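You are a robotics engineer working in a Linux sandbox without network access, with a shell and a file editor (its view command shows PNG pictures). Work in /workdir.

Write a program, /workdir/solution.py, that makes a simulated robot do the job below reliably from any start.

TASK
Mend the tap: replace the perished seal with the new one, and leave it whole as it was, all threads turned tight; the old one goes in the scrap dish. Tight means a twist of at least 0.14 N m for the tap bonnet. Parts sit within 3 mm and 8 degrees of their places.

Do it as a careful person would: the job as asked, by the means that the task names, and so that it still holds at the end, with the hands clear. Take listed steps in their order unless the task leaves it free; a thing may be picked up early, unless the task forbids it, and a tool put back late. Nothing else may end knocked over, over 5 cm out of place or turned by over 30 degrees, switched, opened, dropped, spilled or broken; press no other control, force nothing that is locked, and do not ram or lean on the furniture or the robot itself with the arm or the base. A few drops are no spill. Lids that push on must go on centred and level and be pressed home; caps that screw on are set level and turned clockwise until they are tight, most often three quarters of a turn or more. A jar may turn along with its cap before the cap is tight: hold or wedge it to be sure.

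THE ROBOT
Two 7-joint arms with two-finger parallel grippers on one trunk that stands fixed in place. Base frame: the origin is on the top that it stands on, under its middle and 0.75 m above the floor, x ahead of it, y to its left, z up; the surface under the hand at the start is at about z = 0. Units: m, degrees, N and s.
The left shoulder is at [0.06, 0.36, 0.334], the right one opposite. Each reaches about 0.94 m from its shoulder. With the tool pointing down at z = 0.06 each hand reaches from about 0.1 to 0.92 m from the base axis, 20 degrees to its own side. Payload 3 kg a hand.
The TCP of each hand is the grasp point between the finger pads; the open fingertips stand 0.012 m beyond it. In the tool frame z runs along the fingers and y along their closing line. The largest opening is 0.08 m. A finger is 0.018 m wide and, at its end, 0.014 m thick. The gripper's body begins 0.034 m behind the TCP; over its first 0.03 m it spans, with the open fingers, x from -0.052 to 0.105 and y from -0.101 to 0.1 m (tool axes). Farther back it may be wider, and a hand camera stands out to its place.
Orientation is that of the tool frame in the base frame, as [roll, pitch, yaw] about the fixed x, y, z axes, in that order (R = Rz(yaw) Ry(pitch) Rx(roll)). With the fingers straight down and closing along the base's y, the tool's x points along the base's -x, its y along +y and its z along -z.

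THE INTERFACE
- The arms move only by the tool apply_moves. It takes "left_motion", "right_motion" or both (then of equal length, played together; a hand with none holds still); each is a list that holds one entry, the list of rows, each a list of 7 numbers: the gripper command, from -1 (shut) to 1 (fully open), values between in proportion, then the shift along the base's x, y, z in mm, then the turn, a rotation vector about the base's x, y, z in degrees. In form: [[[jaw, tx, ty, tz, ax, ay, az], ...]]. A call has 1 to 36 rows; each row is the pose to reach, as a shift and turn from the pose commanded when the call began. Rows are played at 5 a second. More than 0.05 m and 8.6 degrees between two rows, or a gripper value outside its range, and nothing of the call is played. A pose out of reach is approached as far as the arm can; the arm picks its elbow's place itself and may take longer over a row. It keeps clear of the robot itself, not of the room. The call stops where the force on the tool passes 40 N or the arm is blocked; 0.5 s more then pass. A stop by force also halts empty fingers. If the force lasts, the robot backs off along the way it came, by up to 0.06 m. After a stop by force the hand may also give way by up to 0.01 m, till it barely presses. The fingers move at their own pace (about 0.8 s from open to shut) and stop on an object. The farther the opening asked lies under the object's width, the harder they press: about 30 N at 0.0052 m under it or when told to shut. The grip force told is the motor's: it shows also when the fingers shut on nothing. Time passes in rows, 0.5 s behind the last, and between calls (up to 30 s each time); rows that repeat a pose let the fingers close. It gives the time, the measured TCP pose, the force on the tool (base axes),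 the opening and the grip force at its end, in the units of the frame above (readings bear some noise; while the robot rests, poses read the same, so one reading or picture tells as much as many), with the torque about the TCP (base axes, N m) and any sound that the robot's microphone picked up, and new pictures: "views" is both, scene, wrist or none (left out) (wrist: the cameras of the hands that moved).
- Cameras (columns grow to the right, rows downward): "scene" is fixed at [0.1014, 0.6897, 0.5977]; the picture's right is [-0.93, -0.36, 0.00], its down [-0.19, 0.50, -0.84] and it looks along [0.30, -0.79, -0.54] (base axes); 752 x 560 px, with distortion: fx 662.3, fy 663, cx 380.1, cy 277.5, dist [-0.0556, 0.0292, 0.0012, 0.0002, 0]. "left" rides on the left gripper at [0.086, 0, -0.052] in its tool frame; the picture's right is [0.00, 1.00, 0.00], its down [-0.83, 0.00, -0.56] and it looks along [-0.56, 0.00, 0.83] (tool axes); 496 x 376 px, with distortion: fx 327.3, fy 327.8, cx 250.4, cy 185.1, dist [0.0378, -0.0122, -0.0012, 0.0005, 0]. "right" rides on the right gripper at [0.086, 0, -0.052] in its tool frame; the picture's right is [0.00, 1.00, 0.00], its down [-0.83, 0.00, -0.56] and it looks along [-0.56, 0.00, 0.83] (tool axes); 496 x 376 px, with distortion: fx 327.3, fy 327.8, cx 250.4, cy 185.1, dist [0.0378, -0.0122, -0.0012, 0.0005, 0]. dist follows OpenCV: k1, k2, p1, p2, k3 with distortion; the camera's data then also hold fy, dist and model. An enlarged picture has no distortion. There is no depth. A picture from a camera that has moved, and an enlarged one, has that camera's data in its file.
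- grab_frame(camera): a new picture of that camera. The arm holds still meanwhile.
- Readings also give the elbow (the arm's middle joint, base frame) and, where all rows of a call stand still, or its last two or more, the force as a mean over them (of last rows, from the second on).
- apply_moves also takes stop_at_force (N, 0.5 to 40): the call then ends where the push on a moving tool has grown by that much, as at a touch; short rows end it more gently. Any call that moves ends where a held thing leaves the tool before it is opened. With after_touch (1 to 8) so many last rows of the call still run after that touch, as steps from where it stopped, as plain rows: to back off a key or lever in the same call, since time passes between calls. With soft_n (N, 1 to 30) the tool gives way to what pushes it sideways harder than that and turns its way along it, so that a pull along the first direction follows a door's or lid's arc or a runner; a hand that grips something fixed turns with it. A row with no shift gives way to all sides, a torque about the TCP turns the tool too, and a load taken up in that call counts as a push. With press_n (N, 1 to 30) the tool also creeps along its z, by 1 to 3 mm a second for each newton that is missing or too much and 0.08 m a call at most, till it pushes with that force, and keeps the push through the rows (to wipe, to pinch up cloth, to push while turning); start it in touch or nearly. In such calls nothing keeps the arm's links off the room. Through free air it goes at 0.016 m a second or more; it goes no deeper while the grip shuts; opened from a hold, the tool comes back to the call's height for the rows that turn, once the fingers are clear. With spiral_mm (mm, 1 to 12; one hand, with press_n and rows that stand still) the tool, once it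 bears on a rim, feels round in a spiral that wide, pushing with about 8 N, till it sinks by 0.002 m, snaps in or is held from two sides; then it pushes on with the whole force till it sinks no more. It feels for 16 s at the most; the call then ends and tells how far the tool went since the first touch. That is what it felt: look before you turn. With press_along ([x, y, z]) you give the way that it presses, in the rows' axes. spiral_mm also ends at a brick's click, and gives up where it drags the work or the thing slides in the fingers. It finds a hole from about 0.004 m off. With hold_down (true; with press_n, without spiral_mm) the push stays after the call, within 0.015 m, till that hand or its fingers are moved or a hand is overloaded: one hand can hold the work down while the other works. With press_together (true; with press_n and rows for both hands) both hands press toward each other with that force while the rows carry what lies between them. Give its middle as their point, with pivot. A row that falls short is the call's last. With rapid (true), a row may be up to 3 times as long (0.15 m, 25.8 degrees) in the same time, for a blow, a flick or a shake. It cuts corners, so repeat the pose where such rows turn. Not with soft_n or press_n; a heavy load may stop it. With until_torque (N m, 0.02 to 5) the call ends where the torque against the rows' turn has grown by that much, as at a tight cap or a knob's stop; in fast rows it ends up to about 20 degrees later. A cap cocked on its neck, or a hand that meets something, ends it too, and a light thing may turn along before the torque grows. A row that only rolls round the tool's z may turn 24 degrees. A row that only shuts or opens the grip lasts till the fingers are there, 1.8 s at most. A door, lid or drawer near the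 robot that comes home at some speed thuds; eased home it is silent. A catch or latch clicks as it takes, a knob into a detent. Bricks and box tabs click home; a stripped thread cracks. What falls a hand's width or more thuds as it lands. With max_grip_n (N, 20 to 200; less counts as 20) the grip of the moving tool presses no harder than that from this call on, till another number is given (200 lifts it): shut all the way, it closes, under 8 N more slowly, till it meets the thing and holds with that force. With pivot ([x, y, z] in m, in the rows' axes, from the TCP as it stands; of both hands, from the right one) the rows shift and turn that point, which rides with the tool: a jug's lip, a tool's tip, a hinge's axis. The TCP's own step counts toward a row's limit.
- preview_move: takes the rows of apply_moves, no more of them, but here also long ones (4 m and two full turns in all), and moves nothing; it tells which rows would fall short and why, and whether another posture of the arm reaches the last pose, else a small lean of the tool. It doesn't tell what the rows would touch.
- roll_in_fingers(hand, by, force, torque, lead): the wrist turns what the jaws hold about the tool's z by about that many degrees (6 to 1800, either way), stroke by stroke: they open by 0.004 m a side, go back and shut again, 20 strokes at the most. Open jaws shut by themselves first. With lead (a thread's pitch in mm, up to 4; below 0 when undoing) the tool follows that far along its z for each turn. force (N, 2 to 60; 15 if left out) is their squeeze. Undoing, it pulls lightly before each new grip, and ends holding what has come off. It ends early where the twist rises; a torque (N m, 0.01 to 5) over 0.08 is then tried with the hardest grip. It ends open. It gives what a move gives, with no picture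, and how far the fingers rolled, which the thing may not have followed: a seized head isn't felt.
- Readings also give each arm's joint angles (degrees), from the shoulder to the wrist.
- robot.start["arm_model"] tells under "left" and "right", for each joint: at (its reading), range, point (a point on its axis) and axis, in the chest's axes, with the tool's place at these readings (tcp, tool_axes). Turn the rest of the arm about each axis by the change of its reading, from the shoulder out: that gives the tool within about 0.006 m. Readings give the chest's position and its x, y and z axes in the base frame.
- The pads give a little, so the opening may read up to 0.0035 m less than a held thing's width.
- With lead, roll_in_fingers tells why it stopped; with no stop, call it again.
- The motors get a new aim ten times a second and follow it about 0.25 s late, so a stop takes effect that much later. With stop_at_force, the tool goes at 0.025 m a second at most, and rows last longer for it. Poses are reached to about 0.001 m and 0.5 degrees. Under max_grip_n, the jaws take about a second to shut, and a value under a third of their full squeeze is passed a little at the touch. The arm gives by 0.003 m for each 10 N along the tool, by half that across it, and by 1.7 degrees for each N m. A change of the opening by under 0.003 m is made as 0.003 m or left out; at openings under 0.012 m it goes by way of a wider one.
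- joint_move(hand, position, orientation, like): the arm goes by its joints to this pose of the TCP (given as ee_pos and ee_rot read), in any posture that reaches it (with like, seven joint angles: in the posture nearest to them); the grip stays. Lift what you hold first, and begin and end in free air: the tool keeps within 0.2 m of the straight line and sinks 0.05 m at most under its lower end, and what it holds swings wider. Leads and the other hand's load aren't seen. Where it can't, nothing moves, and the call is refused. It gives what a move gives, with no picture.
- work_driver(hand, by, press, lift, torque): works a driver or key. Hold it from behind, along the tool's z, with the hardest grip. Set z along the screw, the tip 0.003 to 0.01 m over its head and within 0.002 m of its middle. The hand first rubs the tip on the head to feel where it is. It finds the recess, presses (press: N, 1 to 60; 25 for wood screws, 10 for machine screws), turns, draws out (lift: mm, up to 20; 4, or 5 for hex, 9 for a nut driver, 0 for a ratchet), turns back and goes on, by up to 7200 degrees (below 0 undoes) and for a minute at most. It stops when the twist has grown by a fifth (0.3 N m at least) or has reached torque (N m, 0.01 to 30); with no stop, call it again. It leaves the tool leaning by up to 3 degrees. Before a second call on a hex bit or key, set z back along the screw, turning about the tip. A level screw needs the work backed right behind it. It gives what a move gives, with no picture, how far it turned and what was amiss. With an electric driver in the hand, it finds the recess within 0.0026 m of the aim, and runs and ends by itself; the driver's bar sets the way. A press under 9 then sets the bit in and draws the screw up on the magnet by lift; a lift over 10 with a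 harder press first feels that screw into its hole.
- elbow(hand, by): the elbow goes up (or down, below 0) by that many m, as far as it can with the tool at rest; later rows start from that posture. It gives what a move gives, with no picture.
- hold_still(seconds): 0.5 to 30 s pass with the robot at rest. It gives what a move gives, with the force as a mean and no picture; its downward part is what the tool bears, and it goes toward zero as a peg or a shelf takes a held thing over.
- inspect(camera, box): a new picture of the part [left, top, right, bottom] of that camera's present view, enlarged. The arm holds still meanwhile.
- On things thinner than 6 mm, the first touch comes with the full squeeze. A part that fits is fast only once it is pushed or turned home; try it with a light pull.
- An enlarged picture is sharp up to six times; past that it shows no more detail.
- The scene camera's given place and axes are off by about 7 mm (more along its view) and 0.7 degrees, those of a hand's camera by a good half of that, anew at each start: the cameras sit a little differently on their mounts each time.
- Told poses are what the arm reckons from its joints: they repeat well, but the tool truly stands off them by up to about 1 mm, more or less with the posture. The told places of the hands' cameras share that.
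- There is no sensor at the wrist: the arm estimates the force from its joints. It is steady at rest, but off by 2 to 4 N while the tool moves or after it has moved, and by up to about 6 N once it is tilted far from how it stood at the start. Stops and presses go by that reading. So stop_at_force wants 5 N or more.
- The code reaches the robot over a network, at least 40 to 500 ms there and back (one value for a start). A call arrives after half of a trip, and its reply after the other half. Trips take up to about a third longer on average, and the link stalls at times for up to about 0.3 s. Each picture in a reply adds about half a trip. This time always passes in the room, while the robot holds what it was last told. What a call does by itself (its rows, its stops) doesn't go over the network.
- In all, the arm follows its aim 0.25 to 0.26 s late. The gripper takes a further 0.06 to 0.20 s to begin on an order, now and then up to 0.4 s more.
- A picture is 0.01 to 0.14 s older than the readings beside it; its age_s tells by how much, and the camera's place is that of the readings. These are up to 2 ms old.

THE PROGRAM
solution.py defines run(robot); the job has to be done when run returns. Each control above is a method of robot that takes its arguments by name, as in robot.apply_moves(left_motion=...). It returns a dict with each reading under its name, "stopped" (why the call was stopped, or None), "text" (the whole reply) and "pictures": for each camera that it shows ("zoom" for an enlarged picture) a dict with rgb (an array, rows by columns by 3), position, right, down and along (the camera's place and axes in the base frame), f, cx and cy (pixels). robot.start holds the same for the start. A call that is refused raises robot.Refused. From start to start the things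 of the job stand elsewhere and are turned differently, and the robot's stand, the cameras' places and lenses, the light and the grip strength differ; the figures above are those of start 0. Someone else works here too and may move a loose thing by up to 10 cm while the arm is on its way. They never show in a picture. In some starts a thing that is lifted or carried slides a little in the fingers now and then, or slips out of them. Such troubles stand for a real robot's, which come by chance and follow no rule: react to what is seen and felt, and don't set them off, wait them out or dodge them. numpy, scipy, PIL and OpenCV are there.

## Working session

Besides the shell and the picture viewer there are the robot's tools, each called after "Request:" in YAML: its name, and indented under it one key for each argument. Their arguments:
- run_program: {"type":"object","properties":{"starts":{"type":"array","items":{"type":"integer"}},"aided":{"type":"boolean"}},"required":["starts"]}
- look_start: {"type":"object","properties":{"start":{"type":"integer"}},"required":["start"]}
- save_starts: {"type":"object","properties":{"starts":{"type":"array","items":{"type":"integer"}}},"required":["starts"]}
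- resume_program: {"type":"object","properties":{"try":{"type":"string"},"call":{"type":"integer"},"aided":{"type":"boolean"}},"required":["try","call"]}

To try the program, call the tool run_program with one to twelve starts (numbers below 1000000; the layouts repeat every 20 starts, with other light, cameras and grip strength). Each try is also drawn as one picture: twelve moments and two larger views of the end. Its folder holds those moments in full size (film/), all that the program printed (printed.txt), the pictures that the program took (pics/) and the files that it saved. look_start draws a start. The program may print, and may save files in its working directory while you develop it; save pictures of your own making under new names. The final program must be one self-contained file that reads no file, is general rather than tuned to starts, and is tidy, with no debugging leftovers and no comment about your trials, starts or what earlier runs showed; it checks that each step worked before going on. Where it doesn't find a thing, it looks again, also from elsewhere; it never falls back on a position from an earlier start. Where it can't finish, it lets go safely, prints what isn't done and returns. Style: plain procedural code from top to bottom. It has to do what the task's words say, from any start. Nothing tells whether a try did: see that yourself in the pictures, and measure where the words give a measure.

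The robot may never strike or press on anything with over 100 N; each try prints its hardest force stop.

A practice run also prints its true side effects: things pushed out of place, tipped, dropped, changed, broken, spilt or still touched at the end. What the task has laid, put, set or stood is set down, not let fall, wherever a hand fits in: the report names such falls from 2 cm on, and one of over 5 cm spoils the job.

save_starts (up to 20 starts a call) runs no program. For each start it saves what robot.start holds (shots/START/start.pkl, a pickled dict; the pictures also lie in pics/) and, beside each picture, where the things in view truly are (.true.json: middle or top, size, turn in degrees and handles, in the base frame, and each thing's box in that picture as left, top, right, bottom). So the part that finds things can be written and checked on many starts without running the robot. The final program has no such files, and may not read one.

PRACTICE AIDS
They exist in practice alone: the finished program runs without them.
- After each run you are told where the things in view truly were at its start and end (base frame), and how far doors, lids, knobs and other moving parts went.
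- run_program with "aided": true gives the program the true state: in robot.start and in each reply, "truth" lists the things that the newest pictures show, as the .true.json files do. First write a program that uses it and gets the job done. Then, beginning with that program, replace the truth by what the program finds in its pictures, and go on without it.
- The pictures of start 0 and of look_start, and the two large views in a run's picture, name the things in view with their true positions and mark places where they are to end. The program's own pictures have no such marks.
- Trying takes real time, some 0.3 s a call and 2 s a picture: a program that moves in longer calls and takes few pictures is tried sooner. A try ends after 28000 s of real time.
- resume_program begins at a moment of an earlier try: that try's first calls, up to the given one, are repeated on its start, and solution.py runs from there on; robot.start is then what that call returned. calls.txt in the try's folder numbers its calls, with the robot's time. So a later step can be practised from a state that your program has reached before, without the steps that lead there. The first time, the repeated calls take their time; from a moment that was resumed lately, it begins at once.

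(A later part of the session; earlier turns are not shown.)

```bash
cd /workdir; cat build.sh; wc -l dev/p*.py dev/dbg.py dev/lib.py; cat dev/p1_motion.py dev/p2_survey.py
```

```text
cd /workdir && cat dev/p[1-6]_*.py dev/dbg.py $1 > solution.py && python -m py_compile solution.py
  190 dev/p1_motion.py
   83 dev/p2_survey.py
  237 dev/p3_fit.py
  192 dev/p4_find.py
  214 dev/p5_plan.py
  363 dev/p6_job.py
   46 dev/dbg.py
   56 dev/lib.py
 1381 total
import cv2
import numpy as np
from scipy.spatial import cKDTree
from scipy.spatial.transform import Rotation

HANDS = ("left", "right")
SIDE = {"left": 1, "right": -1}
OTHER = {"left": "right", "right": "left"}
X, Y, Z = np.eye(3)

arms = {}
world = {}


# ---------------------------------------------------------------- geometry

def unit(v):
    return v / max(np.linalg.norm(v), 1e-12)


def turn(axis, degrees=1.0):
    return cv2.Rodrigues(np.radians(degrees) * np.asarray(axis, float))[0]


def turn_between(a, b):
    """The rotation vector (degrees, base axes) that takes frame a to frame b."""
    return Rotation.from_matrix(b @ a.T).as_rotvec(degrees=True)


def wrap(angle, period=360):
    return (angle + period / 2) % period - period / 2


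def heading(v):
    return np.degrees(np.arctan2(v[1], v[0]))


def downward(yaw, lean=0.0):
    """A tool frame with the fingers down; a positive lean raises the camera's side."""
    return turn(Z, yaw) @ turn(Y, lean) @ np.diag([-1.0, 1.0, -1.0])


def yaw_of(frame):
    return heading(frame[:, 1]) - 90


def at_height(p, z):
    return np.array([p[0], p[1], z])


def tilt_of(frame):
    return np.degrees(np.arccos(np.clip(frame[2, 2], -1, 1)))


def apart(a, b):
    return np.linalg.norm((a - b)[..., :2], axis=-1)


def lattice(xs, ys, zs):
    return np.stack(np.meshgrid(xs, ys, zs), -1).reshape(-1, 3)


def ring(radius, heights, count=24):
    """Points round the z axis at one height or at several."""
    angles, zs = (a.ravel() for a in np.meshgrid(np.arange(count) * 2 * np.pi / count, heights))
    return np.column_stack([radius * np.cos(angles), radius * np.sin(angles), zs])


# ---------------------------------------------------------------- the arms

def chain(hand, joints):
    """The tool's place and frame, and each joint's point and axis, at these joint angles."""
    model = arms[hand]["model"]
    frame, origin, points, axes = np.eye(3), world["chest"], [], []
    for axis, point, angle in zip(model["axis"], model["point"], joints - model["at"]):
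        points.append(origin + frame @ point)
        axes.append(frame @ axis)
        frame = frame @ turn(axis, angle)
        origin = points[-1] - frame @ point
    return origin + frame @ model["tcp"], frame @ model["tool_axes"].T, np.array(points), np.array(axes)


def middle_yaw(hand, p):
    """The tool's yaw over p with the last joint in the middle of its range."""
    model = arms[hand]["model"]
    return heading(p - model["point"][0]) + SIDE[hand] * model["range"][6].mean()


def posture(hand, p, frame):
    """Elbow-up joint angles for a tool pose and their least distance from a limit (degrees)."""
    model = arms[hand]["model"]
    low, high = model["range"].T
    middle = (low + high) / 2
    joints = np.array([-SIDE[hand] * heading(p - model["point"][0]), 15, 0, 130, 0, 40,
                       middle[6] + SIDE[hand] * wrap(yaw_of(frame) - middle_yaw(hand, p))])
    freedom = np.array([1, 1, 0.3, 1, 1, 1, 1])
    for _ in range(30):
        tcp, tool, points, axes = chain(hand, joints)
        error = np.r_[p - tcp, 0.3 * np.radians(turn_between(tool, frame))]
        if np.linalg.norm(error) < 0.001:
            joints[6] = middle[6] + wrap(joints[6] - middle[6])
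            return joints, np.minimum(joints - low, high - joints).min()
        jacobian = np.vstack([np.cross(axes, tcp - points).T, 0.3 * axes.T]) * freedom
        step = np.degrees(freedom * (jacobian.T @ np.linalg.solve(jacobian @ jacobian.T + 2e-4 * np.eye(6), error)))
        joints = joints + step * min(1, 20 / np.abs(step).max())
    return joints, -90.0


def take_in(reply):
    """Keep the readings of a reply."""
    for hand in HANDS:
        arms[hand].update(p=np.array(reply[hand + "_ee_pos"]),
                          frame=Rotation.from_euler("xyz", reply[hand + "_ee_rot"], degrees=True).as_matrix(),
                          force=np.array(reply[hand + "_ft_force"]), torque=np.array(reply[hand + "_wrist_torque"]),
                          opening=reply[hand + "_opening"], joints=np.array(reply[hand + "_joint angles"]))
    return reply


def track(arm, p, frame, touched, stopped):
    """Rows count from the commanded pose, which is not told: follow it from the last row and from the readings."""
    if touched:
        start, way = arm["aim"][0], unit(p - arm["aim"][0])
        p = start + way * (way @ (arm["p"] - start))
    elif stopped:
        p, frame = arm["p"], arm["frame"]
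    elif arm["gap"] or arm["held"]:
        off, twist = arm["p"] - p, turn_between(frame, arm["frame"])
        p = p + off - unit(off) * min(0.75 * np.linalg.norm(off), 0.0006)
        frame = turn(twist - unit(twist) * min(0.75 * np.linalg.norm(twist), 0.5)) @ frame
    arm["aim"] = p, frame


def play(robot, hand, poses, **options):
    """Take a hand through poses. True if a touch or a twist that the options watch for stopped it."""
    arm = arms[hand]
    for first in range(0, len(poses), 36):
        (p0, frame0), part = arm["aim"], poses[first:first + 36]
        rows = [[arm["gap"] / 0.04 - 1, *(1000 * (p - p0)).tolist(), *turn_between(frame0, frame).tolist()] for p, frame in part]
        reply = take_in(robot.apply_moves(**{hand + "_motion": [rows]}, **options))
        stopped, short = reply["stopped"] or "", "out of reach" in reply["text"]
        track(arm, *part[-1], "row's line" in reply["text"], stopped or short or "spiral_mm" in options)
        if arm["held"] and ("left the tool" in stopped or arm["opening"] < 0.003):
            name, arm["held"] = arm["held"]["name"], None
            world["last"][name] = arm["p"]
            raise RuntimeError(f"the {name} slipped out of the fingers")
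        if short or (stopped and not options.keys() & {"stop_at_force", "until_torque", "soft_n", "spiral_mm"}):
            raise RuntimeError(f"the {hand} hand did not get through")
        if stopped:
            return True
    return False


def line(hand, start, end, step):
    """Poses from start to end, eased at both ends, turning the way that the last joint allows."""
    (p0, frame0), (p1, frame1) = start, end
    yaw0, yaw1 = (middle_yaw(hand, p) + wrap(yaw_of(frame) - middle_yaw(hand, p)) for p, frame in (start, end))
    lean = turn_between(turn(Z, -yaw0) @ frame0, turn(Z, -yaw1) @ frame1)
    count = int(1.3 * max(np.linalg.norm(p1 - p0) / step, (abs(yaw1 - yaw0) + np.linalg.norm(lean)) / 8.4)) + 1
    shares = np.arange(1, count + 1) / count
    shares -= 0.3 * np.sin(2 * np.pi * shares) / (2 * np.pi)
    return [(p0 + s * (p1 - p0), turn(Z, yaw0 + s * (yaw1 - yaw0)) @ turn(lean, s) @ turn(Z, -yaw0) @ frame0)
            for s in shares]


def go(robot, hand, p, frame, step=0.012, **options):
    return play(robot, hand, line(hand, arms[hand]["aim"], (p, frame), step), **options)


def shift(robot, hand, by, step=0.012, **options):
    p, frame = arms[hand]["aim"]
    return go(robot, hand, p + by, frame, step, **options)


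def jaws(robot, hand, gap, **options):
    arms[hand]["gap"] = float(min(gap, 0.08))
    play(robot, hand, [arms[hand]["aim"]] * (5 if gap == 0 else 2), **options)


def begin(robot):
    world.clear()
    unseen = 9 * X, np.eye(3)
    world.update(chest=np.array(robot.start["chest position"]), tray=unseen, plate=unseen, dish=unseen, tap=unseen[0],
                 fence=np.zeros((0, 3)), bumps=np.zeros((0, 3)), parts={}, seated=set(), last={}, misses=[], balked=[],
                 surveys=0, hand="left")
    for hand in HANDS:
        arms[hand] = {"gap": 0.08, "held": None, "mount": (np.array([0.086, 0, -0.052]), turn(Y, -34.2) @ turn(Z, 90)),
                      "model": {key: np.array(value) for key, value in robot.start["arm_model"][hand].items()}}
    take_in(robot.start)
    for arm in arms.values():
        arm["aim"] = arm["p"], arm["frame"]


# ---------------------------------------------------------------- pictures

def view_of(hand, picture):
    """A picture with its lens and with the camera's pose, as the tool and the mount give it."""
    arm = arms[hand]
    view = {"hand": hand, "tool": (arm["p"], arm["frame"]), "rgb": picture["rgb"], "dist": np.array(picture.get("dist", np.zeros(5))),
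            "focal": np.array([picture["f"], picture.get("fy", picture["f"])]), "centre": np.array([picture["cx"], picture["cy"]])}
    mount(view, *arm["mount"])
    return view


def mount(view, place, axes):
    """Take it that the view's camera sits on its tool at this place and with these axes."""
    p, frame = view["tool"]
    arms[view["hand"]]["mount"] = place, axes
    view.update(position=p + frame @ place, axes=frame @ axes)


def wide(robot, hand):
    return view_of(hand, robot.grab_frame(camera=hand)["pictures"][hand])


def zoom(robot, hand, p, radius):
    """An enlarged view of what lies round a point."""
    view = view_of(hand, robot.start["pictures"][hand])
    size = np.array(view["rgb"].shape[1::-1])
    half = size * min(0.5, radius * view["focal"][0] / max((p - view["position"]) @ view["axes"][:, 2], 0.05) / size[1])
    centre = np.clip(project(view, p), half, size - half)
    box = np.r_[centre - half, centre + half].astype(int).tolist()
    return view_of(hand, robot.inspect(camera=hand, box=box)["pictures"]["zoom"])


def project(view, points):
    local = (points - view["position"]) @ view["axes"]
    depth = np.maximum(local[..., 2], 1e-3)
    x, y = local[..., 0] / depth, local[..., 1] / depth
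    k1, k2, p1, p2, k3 = view["dist"]
    r2 = np.minimum(x * x + y * y, 1.5)
    gain = 1 + r2 * (k1 + r2 * (k2 + r2 * k3)) + np.clip(2 * p1 * y + 2 * p2 * x, -0.1, 0.1)
    return view["centre"] + view["focal"] * np.stack([x * gain + p2 * r2, y * gain + p1 * r2], -1)


def on_level(view, pixel, z):
    """The point at height z that a pixel shows."""
    bent = (np.asarray(pixel, float) - view["centre"]) / view["focal"]
    ray = view["axes"] @ np.r_[cv2.undistortPoints(bent.reshape(1, 1, 2), np.eye(3), view["dist"]).ravel(), 1]
    return view["position"] + ray * (z - view["position"][2]) / min(ray[2], -0.01)


def tints(view, blur=1.0):
    """Log red/green, log blue/green and log brightness."""
    logs = np.log(cv2.GaussianBlur(view["rgb"].astype(np.float32), (0, 0), blur) + 4)
    cast = arms[view["hand"]].get("cast", (0, 0))
    return np.dstack([logs[..., 0] - logs[..., 1] - cast[0], logs[..., 2] - logs[..., 1] - cast[1], logs[..., 1]]).astype(np.float32)


def coloured(tint, colour):
    red, blue = tint[..., 0], tint[..., 1]
    if colour == "green":
        return (red < -0.17) & (blue < -0.08)
    if colour == "grey":
        return (np.abs(red) < 0.15) & (np.abs(blue) < 0.13)
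    if colour == "blue":
        return (blue - red > 0.45) & (blue > 0.05)
    if colour == "brown":
        return (red - blue > 0.6) & (blue < -0.42)
    return (red > 0.5) & (blue > -0.2)


def blobs(mask, least):
    """The mask's connected patches, largest first."""
    count, labels, stats, _ = cv2.connectedComponentsWithStats(mask.astype(np.uint8))
    return [labels == i for i in sorted(range(1, count), key=lambda i: -stats[i, 4]) if stats[i, 4] >= least]


def opened(mask, size):
    return cv2.morphologyEx(mask.astype(np.uint8), cv2.MORPH_OPEN, cv2.getStructuringElement(cv2.MORPH_ELLIPSE, (size, size))) > 0


def middle_of(mask):
    return np.argwhere(mask).mean(0)[::-1]
```

```bash
cd /workdir; cat dev/p3_fit.py dev/p4_find.py
```

```text
# ---------------------------------------------------------------- fitting shapes to edges

def strokes(starts, ends, spacing=0.0015):
    """Points along straight edges, each with the edge's direction."""
    rows = [np.zeros((0, 6))]
    for a, b in zip(starts, ends):
        count = int(np.linalg.norm(b - a) / spacing + 0.7)
        shares = (np.arange(count)[:, None] + 0.5) / max(count, 1)
        rows.append(np.hstack([a + shares * (b - a), np.tile(unit(b - a), (count, 1))]))
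    return np.vstack(rows)


def lathe(profile, block=None, core=()):
    """A turned shape from its (radius, height) profile in mm, perhaps with a convex block's corners
    or with a core that hides edges but has none."""
    section = np.zeros((480, 160), np.uint8)
    cv2.fillPoly(section, [np.round(5 * np.array([*profile, *core]) + (0, 100)).astype(np.int32)], 1)
    return {"profile": np.array(profile) / 1000, "section": cv2.erode(section, np.ones((3, 3), np.uint8)), "block": block}


def outline(shape, eye):
    """The shape's edges that an eye sees, as rows of point and direction, all in the shape's frame."""
    if "edges" in shape:
        return shape["edges"]
    rows, bearing = [], np.arctan2(eye[1], eye[0])
    for (r0, s0), (r1, s1) in zip(shape["profile"], shape["profile"][1:]):
        a = bearing + np.linspace(0, 2 * np.pi, int(r0 / 0.00024), endpoint=False)
        rows.append(np.column_stack([r0 * np.cos(a), r0 * np.sin(a), s0 + 0 * a, -np.sin(a), np.cos(a), 0 * a]))
        grazing = (r0 + (r1 - r0) / (s1 - s0) * (eye[2] - s0)) / np.hypot(*eye[:2]) if s1 > s0 else 1
        if abs(grazing) < 1:
            ways = [np.array([np.cos(a), np.sin(a), 0]) for a in bearing + np.arccos(grazing) * np.array([-1, 1])]
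            rows.append(strokes([r0 * way + s0 * Z for way in ways], [r1 * way + s1 * Z for way in ways]))
    rows = np.vstack(rows)
    if shape["block"] is not None:
        across = np.linalg.svd(eye[None])[2][1:]
        flat, others = (((p - eye) @ across.T / ((p - eye) @ eye)[:, None]).astype(np.float32) for p in (shape["block"], rows[:, :3]))
        rim = cv2.convexHull(flat, returnPoints=False).ravel()
        sides, offsets = flat[np.roll(rim, 1)] - flat[rim], others[:, None] - flat[rim]
        covered = (sides[:, 0] * offsets[..., 1] < sides[:, 1] * offsets[..., 0]).all(1)
        rows = np.vstack([rows[~covered], strokes(shape["block"][rim], shape["block"][np.roll(rim, 1)], 0.001)])
    rays = rows[:, None, :3] + np.geomspace(0.0006, 0.06, 26)[:, None] * ((eye - rows[:, :3]) / np.linalg.norm(eye))[:, None]
    heights = np.clip(np.round(5000 * rays[..., 2] + 100), 0, 479).astype(int)
    radii = np.clip(np.round(5000 * np.hypot(rays[..., 0], rays[..., 1])), 0, 159).astype(int)
    return rows[~shape["section"][heights, radii].any(1)]


def trace(view, shape, p, frame):
    """The shape's outline in a view: its points, their normals in the picture and the pixels to a metre."""
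    rows = outline(shape, (view["position"] - p) @ frame)
    points = p + rows[:, :3] @ frame.T
    along = project(view, points + 1e-4 * rows[:, 3:] @ frame.T) - project(view, points)
    normals = along[:, ::-1] * (1, -1) / (np.linalg.norm(along, axis=1, keepdims=True) + 1e-9)
    return points, normals, view["focal"][0] / max((points.mean(0) - view["position"]) @ view["axes"][:, 2], 0.02)


def contrast(view, pixels, ways, blur):
    """How much the colour changes across these pixels along these ways."""
    if blur not in view:
        view[blur] = np.log(cv2.GaussianBlur(view["rgb"].astype(np.float32), (0, 0), blur) + 60)
    ahead, behind = (cv2.remap(view[blur], (pixels + sign * blur * ways).astype(np.float32), None, cv2.INTER_LINEAR,
                               borderValue=(np.nan,) * 3) for sign in (1, -1))
    return np.nan_to_num(np.linalg.norm(ahead - behind, axis=-1))


def match_edges(view, shape, p, frame, shifts):
    """The score and the place of the shift that lays the shape's outline best on edges."""
    points, normals, scale = trace(view, shape, p, frame)
    points, normals = points[::1 + len(points) // 150], normals[::1 + len(points) // 150]
    pixels = project(view, points + shifts[:, None])
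    blur = float(np.clip(round(0.001 * scale) / 2, 1, 3))
    edge = np.maximum(contrast(view, pixels, normals, blur) - contrast(view, pixels, normals[:, ::-1] * (1, -1), blur), 0)
    scores = (edge / (edge + 0.08)).mean(1)
    return scores.max(), p + shifts[scores.argmax()]


def fit(sights, p, frame, slack, first=None, axes=None):
    """Settle a pose on the edges in some (view, shape) pairs; slack is how far it may shift (m) and turn (degrees)
    in its own axes. Returns the pose and the share of the outline that found an edge."""
    def posed(change):
        return p + axes @ change[:3], turn(axes @ change[3:]) @ frame

    slack, axes = np.array(slack), frame if axes is None else axes
    change = np.r_[np.zeros(3) if first is None else (first - p) @ axes, np.zeros(3)]
    for reach in (0.0012, 0.001, 0.0008, 0.0006, 0.0005, 0.0004, 0.0004):
        slopes, gaps, weights = [], [], []
        for view, shape in sights:
            points, normals, scale = trace(view, shape, *posed(change))
            pixels = project(view, points)
            width = max(reach * scale, 1.0)
            steps = np.linspace(-2.5 * width, 2.5 * width, 41)
            edge = contrast(view, pixels + steps[:, None, None] * normals, normals, 1.2)
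            peaks = edge[1:-1] * (edge[1:-1] >= edge[:-2]) * (edge[1:-1] > edge[2:])
            nearest = (peaks * np.exp(-0.5 * (steps[1:-1, None] / width) ** 2)).argmax(0)
            gap, strength = steps[1:-1][nearest], peaks[nearest, np.arange(len(points))]
            local = (points - posed(change)[0]) @ posed(change)[1]
            nudged = [posed(change + 0.01 * nudge) for nudge in np.diag(slack)]
            slopes.append(np.array([((project(view, q + local @ f.T) - pixels) * normals).sum(1) for q, f in nudged]).T * 100 / scale)
            gaps.append(gap / scale)
            weights.append(strength ** 2 / (strength ** 2 + 0.06 ** 2) / (1 + (1.5 * gap / width) ** 4))
        slopes, gaps, weights = np.vstack(slopes), np.concatenate(gaps), np.concatenate(weights)
        pull = slopes.T * weights / 0.0005 ** 2
        change = change + slack * np.linalg.solve(pull @ slopes + np.eye(6), pull @ gaps - change / slack)
    return (*posed(change), weights.mean())


def find_level(view, shape, p, yaws, reach, step):
    """The score and the pose of a shape that stands level at p's height, within reach of p."""
    steps = np.arange(-reach, reach + 1e-4, step)
    (score, p), frame = max(((match_edges(view, shape, p, turn(Z, yaw), lattice(steps, steps, [0])), turn(Z, yaw))
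                             for yaw in yaws), key=lambda found: found[0][0])
    for _ in range(2):
        p, frame, _ = fit([(view, shape)], p, frame, [0.01, 0.01, 1e-5, 0.01, 0.01, 5 if len(yaws) > 1 else 0.01])
    return score, (p, frame)


def finger_edges(opening):
    """Where the dark pads meet the fingers, in the tool frame."""
    half, back, tip = 0.0087, -0.0049, 0.0091
    starts, ends = [], []
    for side in (1, -1):
        inner, outer = side * (opening / 2 + 0.003), side * (opening / 2 + 0.0098)
        starts += [(half, outer, back + 0.001), (half - 0.001, outer, back), (half, inner, tip)]
        ends += [(half, outer, tip - 0.001), (0.001 - half, outer, back), (half, outer - side * 0.001, tip)]
    return {"edges": strokes(np.array(starts), np.array(ends), 0.0005)}


def calibrate(view):
    """Correct the camera's mount so that it shows the fingers where they are."""
    arm = arms[view["hand"]]
    fingers = finger_edges(arm["opening"])
    steps = np.linspace(-0.009, 0.009, 19)
    first = match_edges(view, fingers, arm["p"], arm["frame"], lattice(steps, steps, steps))[1]
    p, frame, found = fit([(view, fingers)], arm["p"], arm["frame"], [0.005] * 3 + [0.4] * 3, first)
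    if found > 0.45:
        arm["calibrated"] = True
        mount(view, (view["position"] - p) @ frame, frame.T @ view["axes"])


def true_up(view, shape, p, frame):
    """Swing the camera's mount about the fingers till a far view shows a shape where it was found from close by."""
    score, (seen, _) = find_level(view, shape, p, [heading(frame[:, 0])], 0.012, 0.001)
    if score > 0.38:
        swing = turn(np.degrees(np.cross(*(unit((q - view["tool"][0]) @ view["tool"][1]) for q in (seen, p)))))
        mount(view, *(swing @ old for old in arms[view["hand"]]["mount"]))


# ---------------------------------------------------------------- reading the bench

TRAY_Z, DISH_Z, PLATE_Z, NECK_Z = 0.005, 0.009, 0.017, 0.075
RIMS = {"tray": (0.52, 0.24, 0.015), "plate": (0.14, 0.115, PLATE_Z), "dish": (0.1, 0.08, 0.026)}
TRAY_TINT = np.array([-0.32, -0.225])
CELL = 0.002
GRID = np.stack(np.meshgrid(np.arange(0.02, 0.58, CELL), np.arange(-0.56, 0.56, CELL), [TRAY_Z], indexing="ij"), -1)[:, :, 0]


def rim_of(name, inward=0.0):
    """The top edge of the tray, the stand's plate or the dish, in its own frame; x is its short way."""
    length, width, z = RIMS[name]
    corners = np.array([(1, 1, 1), (-1, 1, 1), (-1, -1, 1), (1, -1, 1)]) * (width / 2 - inward, length / 2 - inward, z)
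    return strokes(corners, np.roll(corners, 1, 0), 0.005)


def inset(name, points):
    """How far points lie inside that edge."""
    p, frame = world[name]
    return (np.array(RIMS[name][1::-1]) / 2 - np.abs(((points - p) @ frame)[..., :2])).min(-1)


def floor_at(points):
    return np.select([inset(name, points) > 0 for name in ("plate", "dish", "tray")], [PLATE_Z, DISH_Z, TRAY_Z], 0.0)[()]


def find_rim(views, name, p, yaws):
    """Look for that edge near p and note where it is. False if it does not show."""
    view = min(views, key=lambda view: apart(view["position"], p))
    score, pose = find_level(view, {"edges": rim_of(name)}, at_height(p, 0), yaws, 0.03, 0.002)
    note(name, score)
    if score > 0.4:
        world[name] = pose
    return score > 0.4


def set_tap(p):
    """Note where the tap's axis is; its stand and the parts in it go with it."""
    frame = world["plate"][1]
    world.update(tap=at_height(p, 0), plate=(at_height(p, 0) + 0.0075 * frame[:, 0], frame))
    for name in world["seated"]:
        world["parts"][name] = at_height(p, PARTS[name]["seat"]), np.eye(3)


def plan_of(views):
    """The tints of the bench as seen from above, each cell from the camera most nearly over it, and its uneven cells."""
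    plan, nearest = np.full(GRID.shape, np.nan, np.float32), np.full(GRID.shape[:2], np.inf)
    rough = np.zeros(GRID.shape[:2], bool)
    for view in views:
        pixels = project(view, GRID).astype(np.float32)
        height, width = view["rgb"].shape[:2]
        distance = np.linalg.norm(GRID - view["position"], axis=-1)
        better = (pixels > 1).all(-1) & (pixels < (width - 2, 0.75 * height)).all(-1) & (distance < nearest)
        seen = cv2.remap(tints(view, 0.8), pixels, None, cv2.INTER_LINEAR, borderMode=cv2.BORDER_REPLICATE)
        dips = cv2.morphologyEx(seen[..., 2], cv2.MORPH_BLACKHAT, np.ones((9, 9), np.uint8))
        plan[better], nearest[better], rough[better] = seen[better], distance[better], dips[better] > 0.11
    return plan, rough


def read_bench(views):
    """Find the tray, the tap, the dish and the leaflet's foot in overhead views. False if one is missing."""
    for view in views:
        tint = tints(view)
        green = (tint[..., 0] < -0.22) & (tint[..., 1] < 0)
        if "cast" not in arms[view["hand"]] and green.sum() > 1000:
            arms[view["hand"]]["cast"] = np.median(tint[green][:, :2], 0) - TRAY_TINT
    plan, rough = plan_of(views)
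    trays, grey = blobs(opened(coloured(plan, "green"), 3), 0.03 / CELL ** 2), coloured(plan, "grey")
    if not trays:
        return False
    centre, size, angle = cv2.minAreaRect((1000 * GRID[trays[0]][:, :2]).astype(np.float32))
    world["tray"] = np.r_[centre, 0] / 1000, turn(Z, angle + 90 * (size[0] > size[1]))
    paper = opened(grey & (inset("tray", GRID) < -0.004) & (GRID[..., 0] > world["tray"][0][0]), 5)
    paper[-1] = True
    paper = blobs(paper | (np.isnan(plan[..., 0]) & (GRID[..., 0] > 0.4)), 1)[0]
    world["fence"] = GRID[paper.argmax(0), np.arange(GRID.shape[1])][::6]
    grey &= ~np.maximum.accumulate(paper) & (inset("tray", GRID) > -0.12)
    grey &= np.all([apart(GRID, arm["model"]["point"][0]) > 0.12 for arm in arms.values()], 0)
    for name, side in (("plate", 0.115), ("dish", 0.08)):
        cover = cv2.blur(grey.astype(np.float32), (int(side / CELL),) * 2)
        if not find_rim(views, name, GRID.reshape(-1, 3)[cover.argmax()], range(-90, 90, 3)):
            return False
        grey &= inset(name, GRID) < -0.015
    tap = world["plate"][0] - 0.0075 * world["plate"][1][:, 0]
    set_tap(tap if apart(tap, world["tap"]) > 0.012 else world["tap"])
    rough &= trays[0] & (inset("tray", GRID) > 0.012) & (inset("plate", GRID) < -0.01) & (inset("dish", GRID) < -0.015)
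    if not world["last"]:
        world["bumps"] = GRID[rough] + 0.008 * Z
    return True


# ---------------------------------------------------------------- finding the parts

def rounded(corners, radius):
    ball = lattice(*[np.linspace(-1, 1, 4)] * 3)
    return (corners[:, None] + radius * ball / np.linalg.norm(ball, axis=1, keepdims=True)).reshape(-1, 3)


HANDLE = np.vstack([lattice([-x, x], [-3, 3], [s]) for x, s in ((6.8, 46.2), (10, 68.5), (8.8, 70.5))]) / 1000
BONNET = lathe([(0, 0), (18.2, 0), (18.3, 21.6), (13.3, 31), (9.1, 34), (9.1, 44.2), (0, 44.2)], rounded(HANDLE, 0.0015))
SEAL = lathe([(0, 0), (7, 0), (10, 4.2), (10, 12), (4, 12), (4, 45), (3, 46), (0, 46)])
STEM = lathe([(0, 22), (4, 22), (4, 45), (3, 46), (0, 46)])
SPRING = lathe([(0, 0), (7, 0), (7, 22), (0, 22)])
WIRE = np.array([turn(Z, 360 * t) @ (0.00585, 0, np.interp(t, [0, 1, 6, 7], [0.001, 0.0021, 0.0209, 0.022]))
                 for t in np.linspace(0, 7, 141)])
NECK = lathe([(0, -0.6), (17.6, -0.6), (17.6, 5.5), (13.5, 5.5), (13.5, 17.4), (10.5, 17.4), (10.5, 11)],
             core=[(7.5, 11), (7.5, 40), (0, 40)])

# Along a part, from its foot: mark is the middle of its coloured piece, grip is where the TCP goes when it stands
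# and holds are where it may go when it lies. seat is the height of its foot in the tap.
PARTS = {"bonnet": dict(shape=BONNET, colour="red", height=0.072, mark=0.058, grip=0.06, holds=(0.024, 0.06), seat=0.081),
         "spring": dict(shape=SPRING, colour=None, height=0.022, mark=0.011, grip=0.021, holds=(0.018,), seat=0.087),
         "old seal": dict(shape=SEAL, colour="brown", height=0.046, mark=0.017, grip=0.04, holds=(0.008, 0.033), seat=NECK_Z),
         "new seal": dict(shape=SEAL, colour="blue", height=0.046, mark=0.007, grip=0.04, holds=(0.033, 0.008), seat=NECK_Z)}


def skin(name, p, frame):
    """Points all over a part."""
    shape = PARTS[name]["shape"]
    radii, heights = strokes(*(np.insert(ends, 1, 0, 1) for ends in (shape["profile"][1:-2], shape["profile"][2:-1])), 0.005)[:, [0, 2]].T
    radii, heights = np.r_[radii, shape["profile"][:, 0]], np.r_[heights, shape["profile"][:, 1]]
    points = [np.column_stack([radii * np.cos(a), radii * np.sin(a), heights]) for a in np.arange(12) * np.pi / 6]
    return p + np.vstack(points + [HANDLE * (1.15, 1.5, 1.02)] * (name == "bonnet")) @ frame.T


def middle(name, pose):
    return pose[0] + pose[1][:, 2] * PARTS[name]["height"] / 2


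def on_tap(pose):
    return apart(pose[0], world["tap"]) < 0.025 and pose[0][2] > 0.06


def marks(view, name):
    """Pixels where the part may be, the likeliest first: patches of its colour, or for the spring, of fine wire."""
    height, width = view["rgb"].shape[:2]
    scale = view["focal"][0] / np.linalg.norm(on_level(view, (width / 2, height / 2), 0.02) - view["position"])
    if name != "spring":
        mask = coloured(tints(view), PARTS[name]["colour"])
        return [middle_of(patch) for patch in blobs(opened(mask, max(1, int(0.0015 * scale))), (0.007 * scale) ** 2)]
    light = np.log(cv2.GaussianBlur(view["rgb"].astype(np.float32).mean(2), (0, 0), max(0.6, 0.00025 * scale)) + 20)
    disc = cv2.getStructuringElement(cv2.MORPH_ELLIPSE, (int(0.004 * scale) | 1,) * 2)
    wiry = cv2.morphologyEx(light, cv2.MORPH_CLOSE, disc) - cv2.morphologyEx(light, cv2.MORPH_OPEN, disc)
    wiry = cv2.GaussianBlur(np.minimum(wiry, 0.6), (0, 0), 0.0045 * scale)
    peaks = (wiry >= cv2.dilate(wiry, np.ones((int(0.025 * scale) | 1,) * 2))) & (wiry > 0.08)
    return list(np.argwhere(peaks)[np.argsort(-wiry[peaks]), ::-1])


def match_wire(view, p, frame, slack):
    """The score and the place, at most slack away, at which the spring's wire best explains what stands out."""
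    scale = view["focal"][0] / max((p - view["position"]) @ view["axes"][:, 2], 0.05)
    if "wire" not in view:
        smooth = cv2.GaussianBlur(view["rgb"], (0, 0), 0.8)
        odd = np.log((smooth + 20.0) / (cv2.medianBlur(smooth, min(int(0.018 * scale), 120) | 1) + 20.0))
        odd = np.maximum(odd.mean(2), -0.4 * odd.mean(2)) + 8 * odd.std(2)
        odd = (odd / (odd + 0.3)).astype(np.float32)
        view["wire"] = cv2.GaussianBlur(odd, (0, 0), 0.0003 * scale) - cv2.GaussianBlur(odd, (0, 0), 0.0015 * scale)
    centre, half, reach = p + 0.011 * frame[:, 2], int(0.017 * scale), int(slack * scale)
    pixel = project(view, centre)
    patch = cv2.getRectSubPix(view["wire"], (2 * (half + reach) + 1,) * 2, np.clip(pixel, 0, 1000).tolist())
    best = (0, p)
    for spin in range(0, 360, 40):
        drawn = np.zeros((2 * half + 1,) * 2, np.uint8)
        path = project(view, p + WIRE @ (frame @ turn(Z, spin)).T) - pixel + half
        cv2.polylines(drawn, [np.round(16 * path).astype(np.int32)], False, 255, max(1, round(0.0008 * scale)), cv2.LINE_AA, 4)
        drawn = drawn.astype(np.float32)
        drawn = cv2.GaussianBlur(drawn, (0, 0), 0.0004 * scale) - cv2.GaussianBlur(drawn, (0, 0), 0.0015 * scale)
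        _, score, _, corner = cv2.minMaxLoc(cv2.matchTemplate(patch, drawn, cv2.TM_CCOEFF_NORMED))
        if score > best[0]:
            best = score, p + on_level(view, pixel + corner - reach, centre[2]) - centre
    return best


def attitudes(name):
    """The ways in which a part may lie, the commoner ones first, each lot with its handicap."""
    def lot(tilts, spin=90, step=7, full=360):
        return [turn(Z, way) @ turn(Y, tilt) @ turn(Z, spin) for way in range(0, full, step) for tilt in tilts]

    if name == "spring":
        return [(0, [np.eye(3)]), (0, lot([90], step=10, full=180)), (0.1, lot([30, 60], step=20))]
    if name == "bonnet":
        return [(0, lot([0], step=12, full=180)), (0.01, lot([100]) + lot([91], spin=0)), (0.05, lot([15, 35, 60, 78, 90, 112]))]
    return [(0, [np.eye(3)]), (0.01, lot([100])), (0.05, lot([15, 35, 60, 78, 90, 112, 128, 145]))]


def lay(view, name, pixel, frame):
    """The score and the place of a part in this attitude, with its mark near this pixel."""
    part = PARTS[name]
    rise = -skin(name, -part["mark"] * frame[:, 2], frame)[:, 2].min()
    ground = on_level(view, pixel, TRAY_Z + rise)
    floors = {floor_at(on_level(view, pixel, z + rise)) for z in (0, PLATE_Z)}
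    if apart(on_level(view, pixel, part["seat"] + rise), world["tap"]) < 0.025:
        floors.add(part["seat"])
    places = [on_level(view, pixel, floor + rise) - part["mark"] * frame[:, 2] for floor in floors]
    if name == "spring":
        return max((match_wire(view, p, frame, 0.009) for p in places), key=lambda found: found[0])
    steps, depths = np.linspace(-0.004, 0.004, 9), [-0.005, 0, 0.005, 0.011] if view["position"][2] < 0.3 else [0]
    shifts = lattice(steps, steps, depths) @ np.vstack([view["axes"].T[:2], unit(view["position"] - ground)])
    return max((match_edges(view, part["shape"], p, frame, shifts) for p in places), key=lambda found: found[0])


def sight(views, name, near):
    """How well these views show the part near a point, and its pose there (None if they do not)."""
    seen = []
    for view in views:
        offs = [(apart(on_level(view, pixel, near[2]), near), *pixel) for pixel in marks(view, name)[:5]]
        if offs and min(offs)[0] < 0.06:
            seen.append((view, np.array(min(offs)[1:])))
    best, pose, clearest = 0.24, None, None
    for handicap, frames in attitudes(name) if seen else []:
        for frame in frames:
            scores, places = zip(*(lay(view, name, pixel, frame) for view, pixel in seen))
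            score = (np.mean(scores) + max(scores)) / 2 - handicap
            if score > best:
                best, pose, clearest = score, (places[np.argmax(scores)], frame), seen[np.argmax(scores)][0]
        if best > 0.54:
            break
    note(name, best)
    if pose is None or name == "spring":
        return best, pose
    sights, upright = [(clearest, PARTS[name]["shape"])], tilt_of(pose[1]) < 1
    slack = [0.01, 0.01, 0.004 if clearest["position"][2] < 0.3 else 1e-5, *[0.01 if upright else 3] * 2, 5]
    for _ in range(2):
        pose = fit(sights, *pose, slack, axes=np.eye(3))[:2]
    if upright and abs(floor_at(pose[0]) - pose[0][2]) < 0.0025:
        foot = on_level(clearest, project(clearest, pose[0]), floor_at(pose[0]))
        pose = fit(sights, foot, pose[1], [0.01, 0.01, 1e-5, 0.01, 0.01, 5])[:2]
    return best, pose


def find_tap(view):
    """Note where a close view shows the tap, by its bonnet or, when that is off, by its neck."""
    whole = "bonnet" in world["seated"]
    if whole:
        score, pose = find_level(view, BONNET, at_height(world["tap"], PARTS["bonnet"]["seat"]), range(0, 180, 10), 0.016, 0.0008)
    else:
        score, pose = find_level(view, NECK, at_height(world["tap"], NECK_Z), [0], 0.014, 0.0005)
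    note("tap", score, 1000 * (pose[0] - world["tap"])[:2])
    if score < 0.36:
        raise RuntimeError("the tap is not where it was")
    set_tap(pose[0])
    if whole:
        world["parts"]["bonnet"] = pose


def sample(view, points):
    pixels = project(view, points).astype(np.float32)
    return cv2.remap(tints(view), pixels.reshape(1, -1, 2), None, cv2.INTER_LINEAR).reshape(points.shape)


def shows_seated(view, name):
    """Whether a close view shows the spring or a seal down in its place in the tap."""
    p = at_height(world["tap"], PARTS[name]["seat"])
    if name == "spring":
        front = 0.006 * unit(at_height(view["position"] - p, 0))
        light = sample(view, p + np.array([turn(Z, a) @ front + lattice([0], [0], np.linspace(0.008, 0.02, 25)) for a in (-15, 0, 15)]))[..., 2]
        ripple = np.abs(light[:, 3:] - light[:, :-3]).mean()
        note("seated", ripple)
        return ripple > 0.125
    steps = np.linspace(-0.002, 0.002, 9)
    score = match_edges(view, STEM, p, np.eye(3), lattice(steps, steps, [0]))[0]
    stem, head, rim = (coloured(sample(view, p + ring(radius, height)), PARTS[name]["colour"]).mean()
                       for radius, height in ((0.002, 0.043), (0.008, 0.012), (0.0135, 0.018)))
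    note("seated", score, stem, head, rim)
    return score > 0.2 and stem + head > 0.08 and rim < 0.22


def carried(held, p, frame):
    return p + frame @ held["p"], frame @ held["frame"]


def check_hold(robot, hand):
    """See how far the bonnet has slid in the fingers."""
    arm = arms[hand]
    p, frame = carried(arm["held"], arm["p"], arm["frame"])
    view, steps = zoom(robot, hand, middle("bonnet", (p, frame)), 0.036), np.linspace(-0.008, 0.008, 23)
    score, first = match_edges(view, BONNET, p, frame, lattice(steps, [0], steps) @ arm["frame"].T)
    seen = fit([(view, BONNET)], first, frame, [0.002, 0.0005, 0.002, 0.01, 0.01, 1])[0]
    note("hold", score, 1000 * (seen - p) @ arm["frame"])
    if score > 0.33:
        arm["held"]["p"] = (seen - arm["p"]) @ arm["frame"]
```

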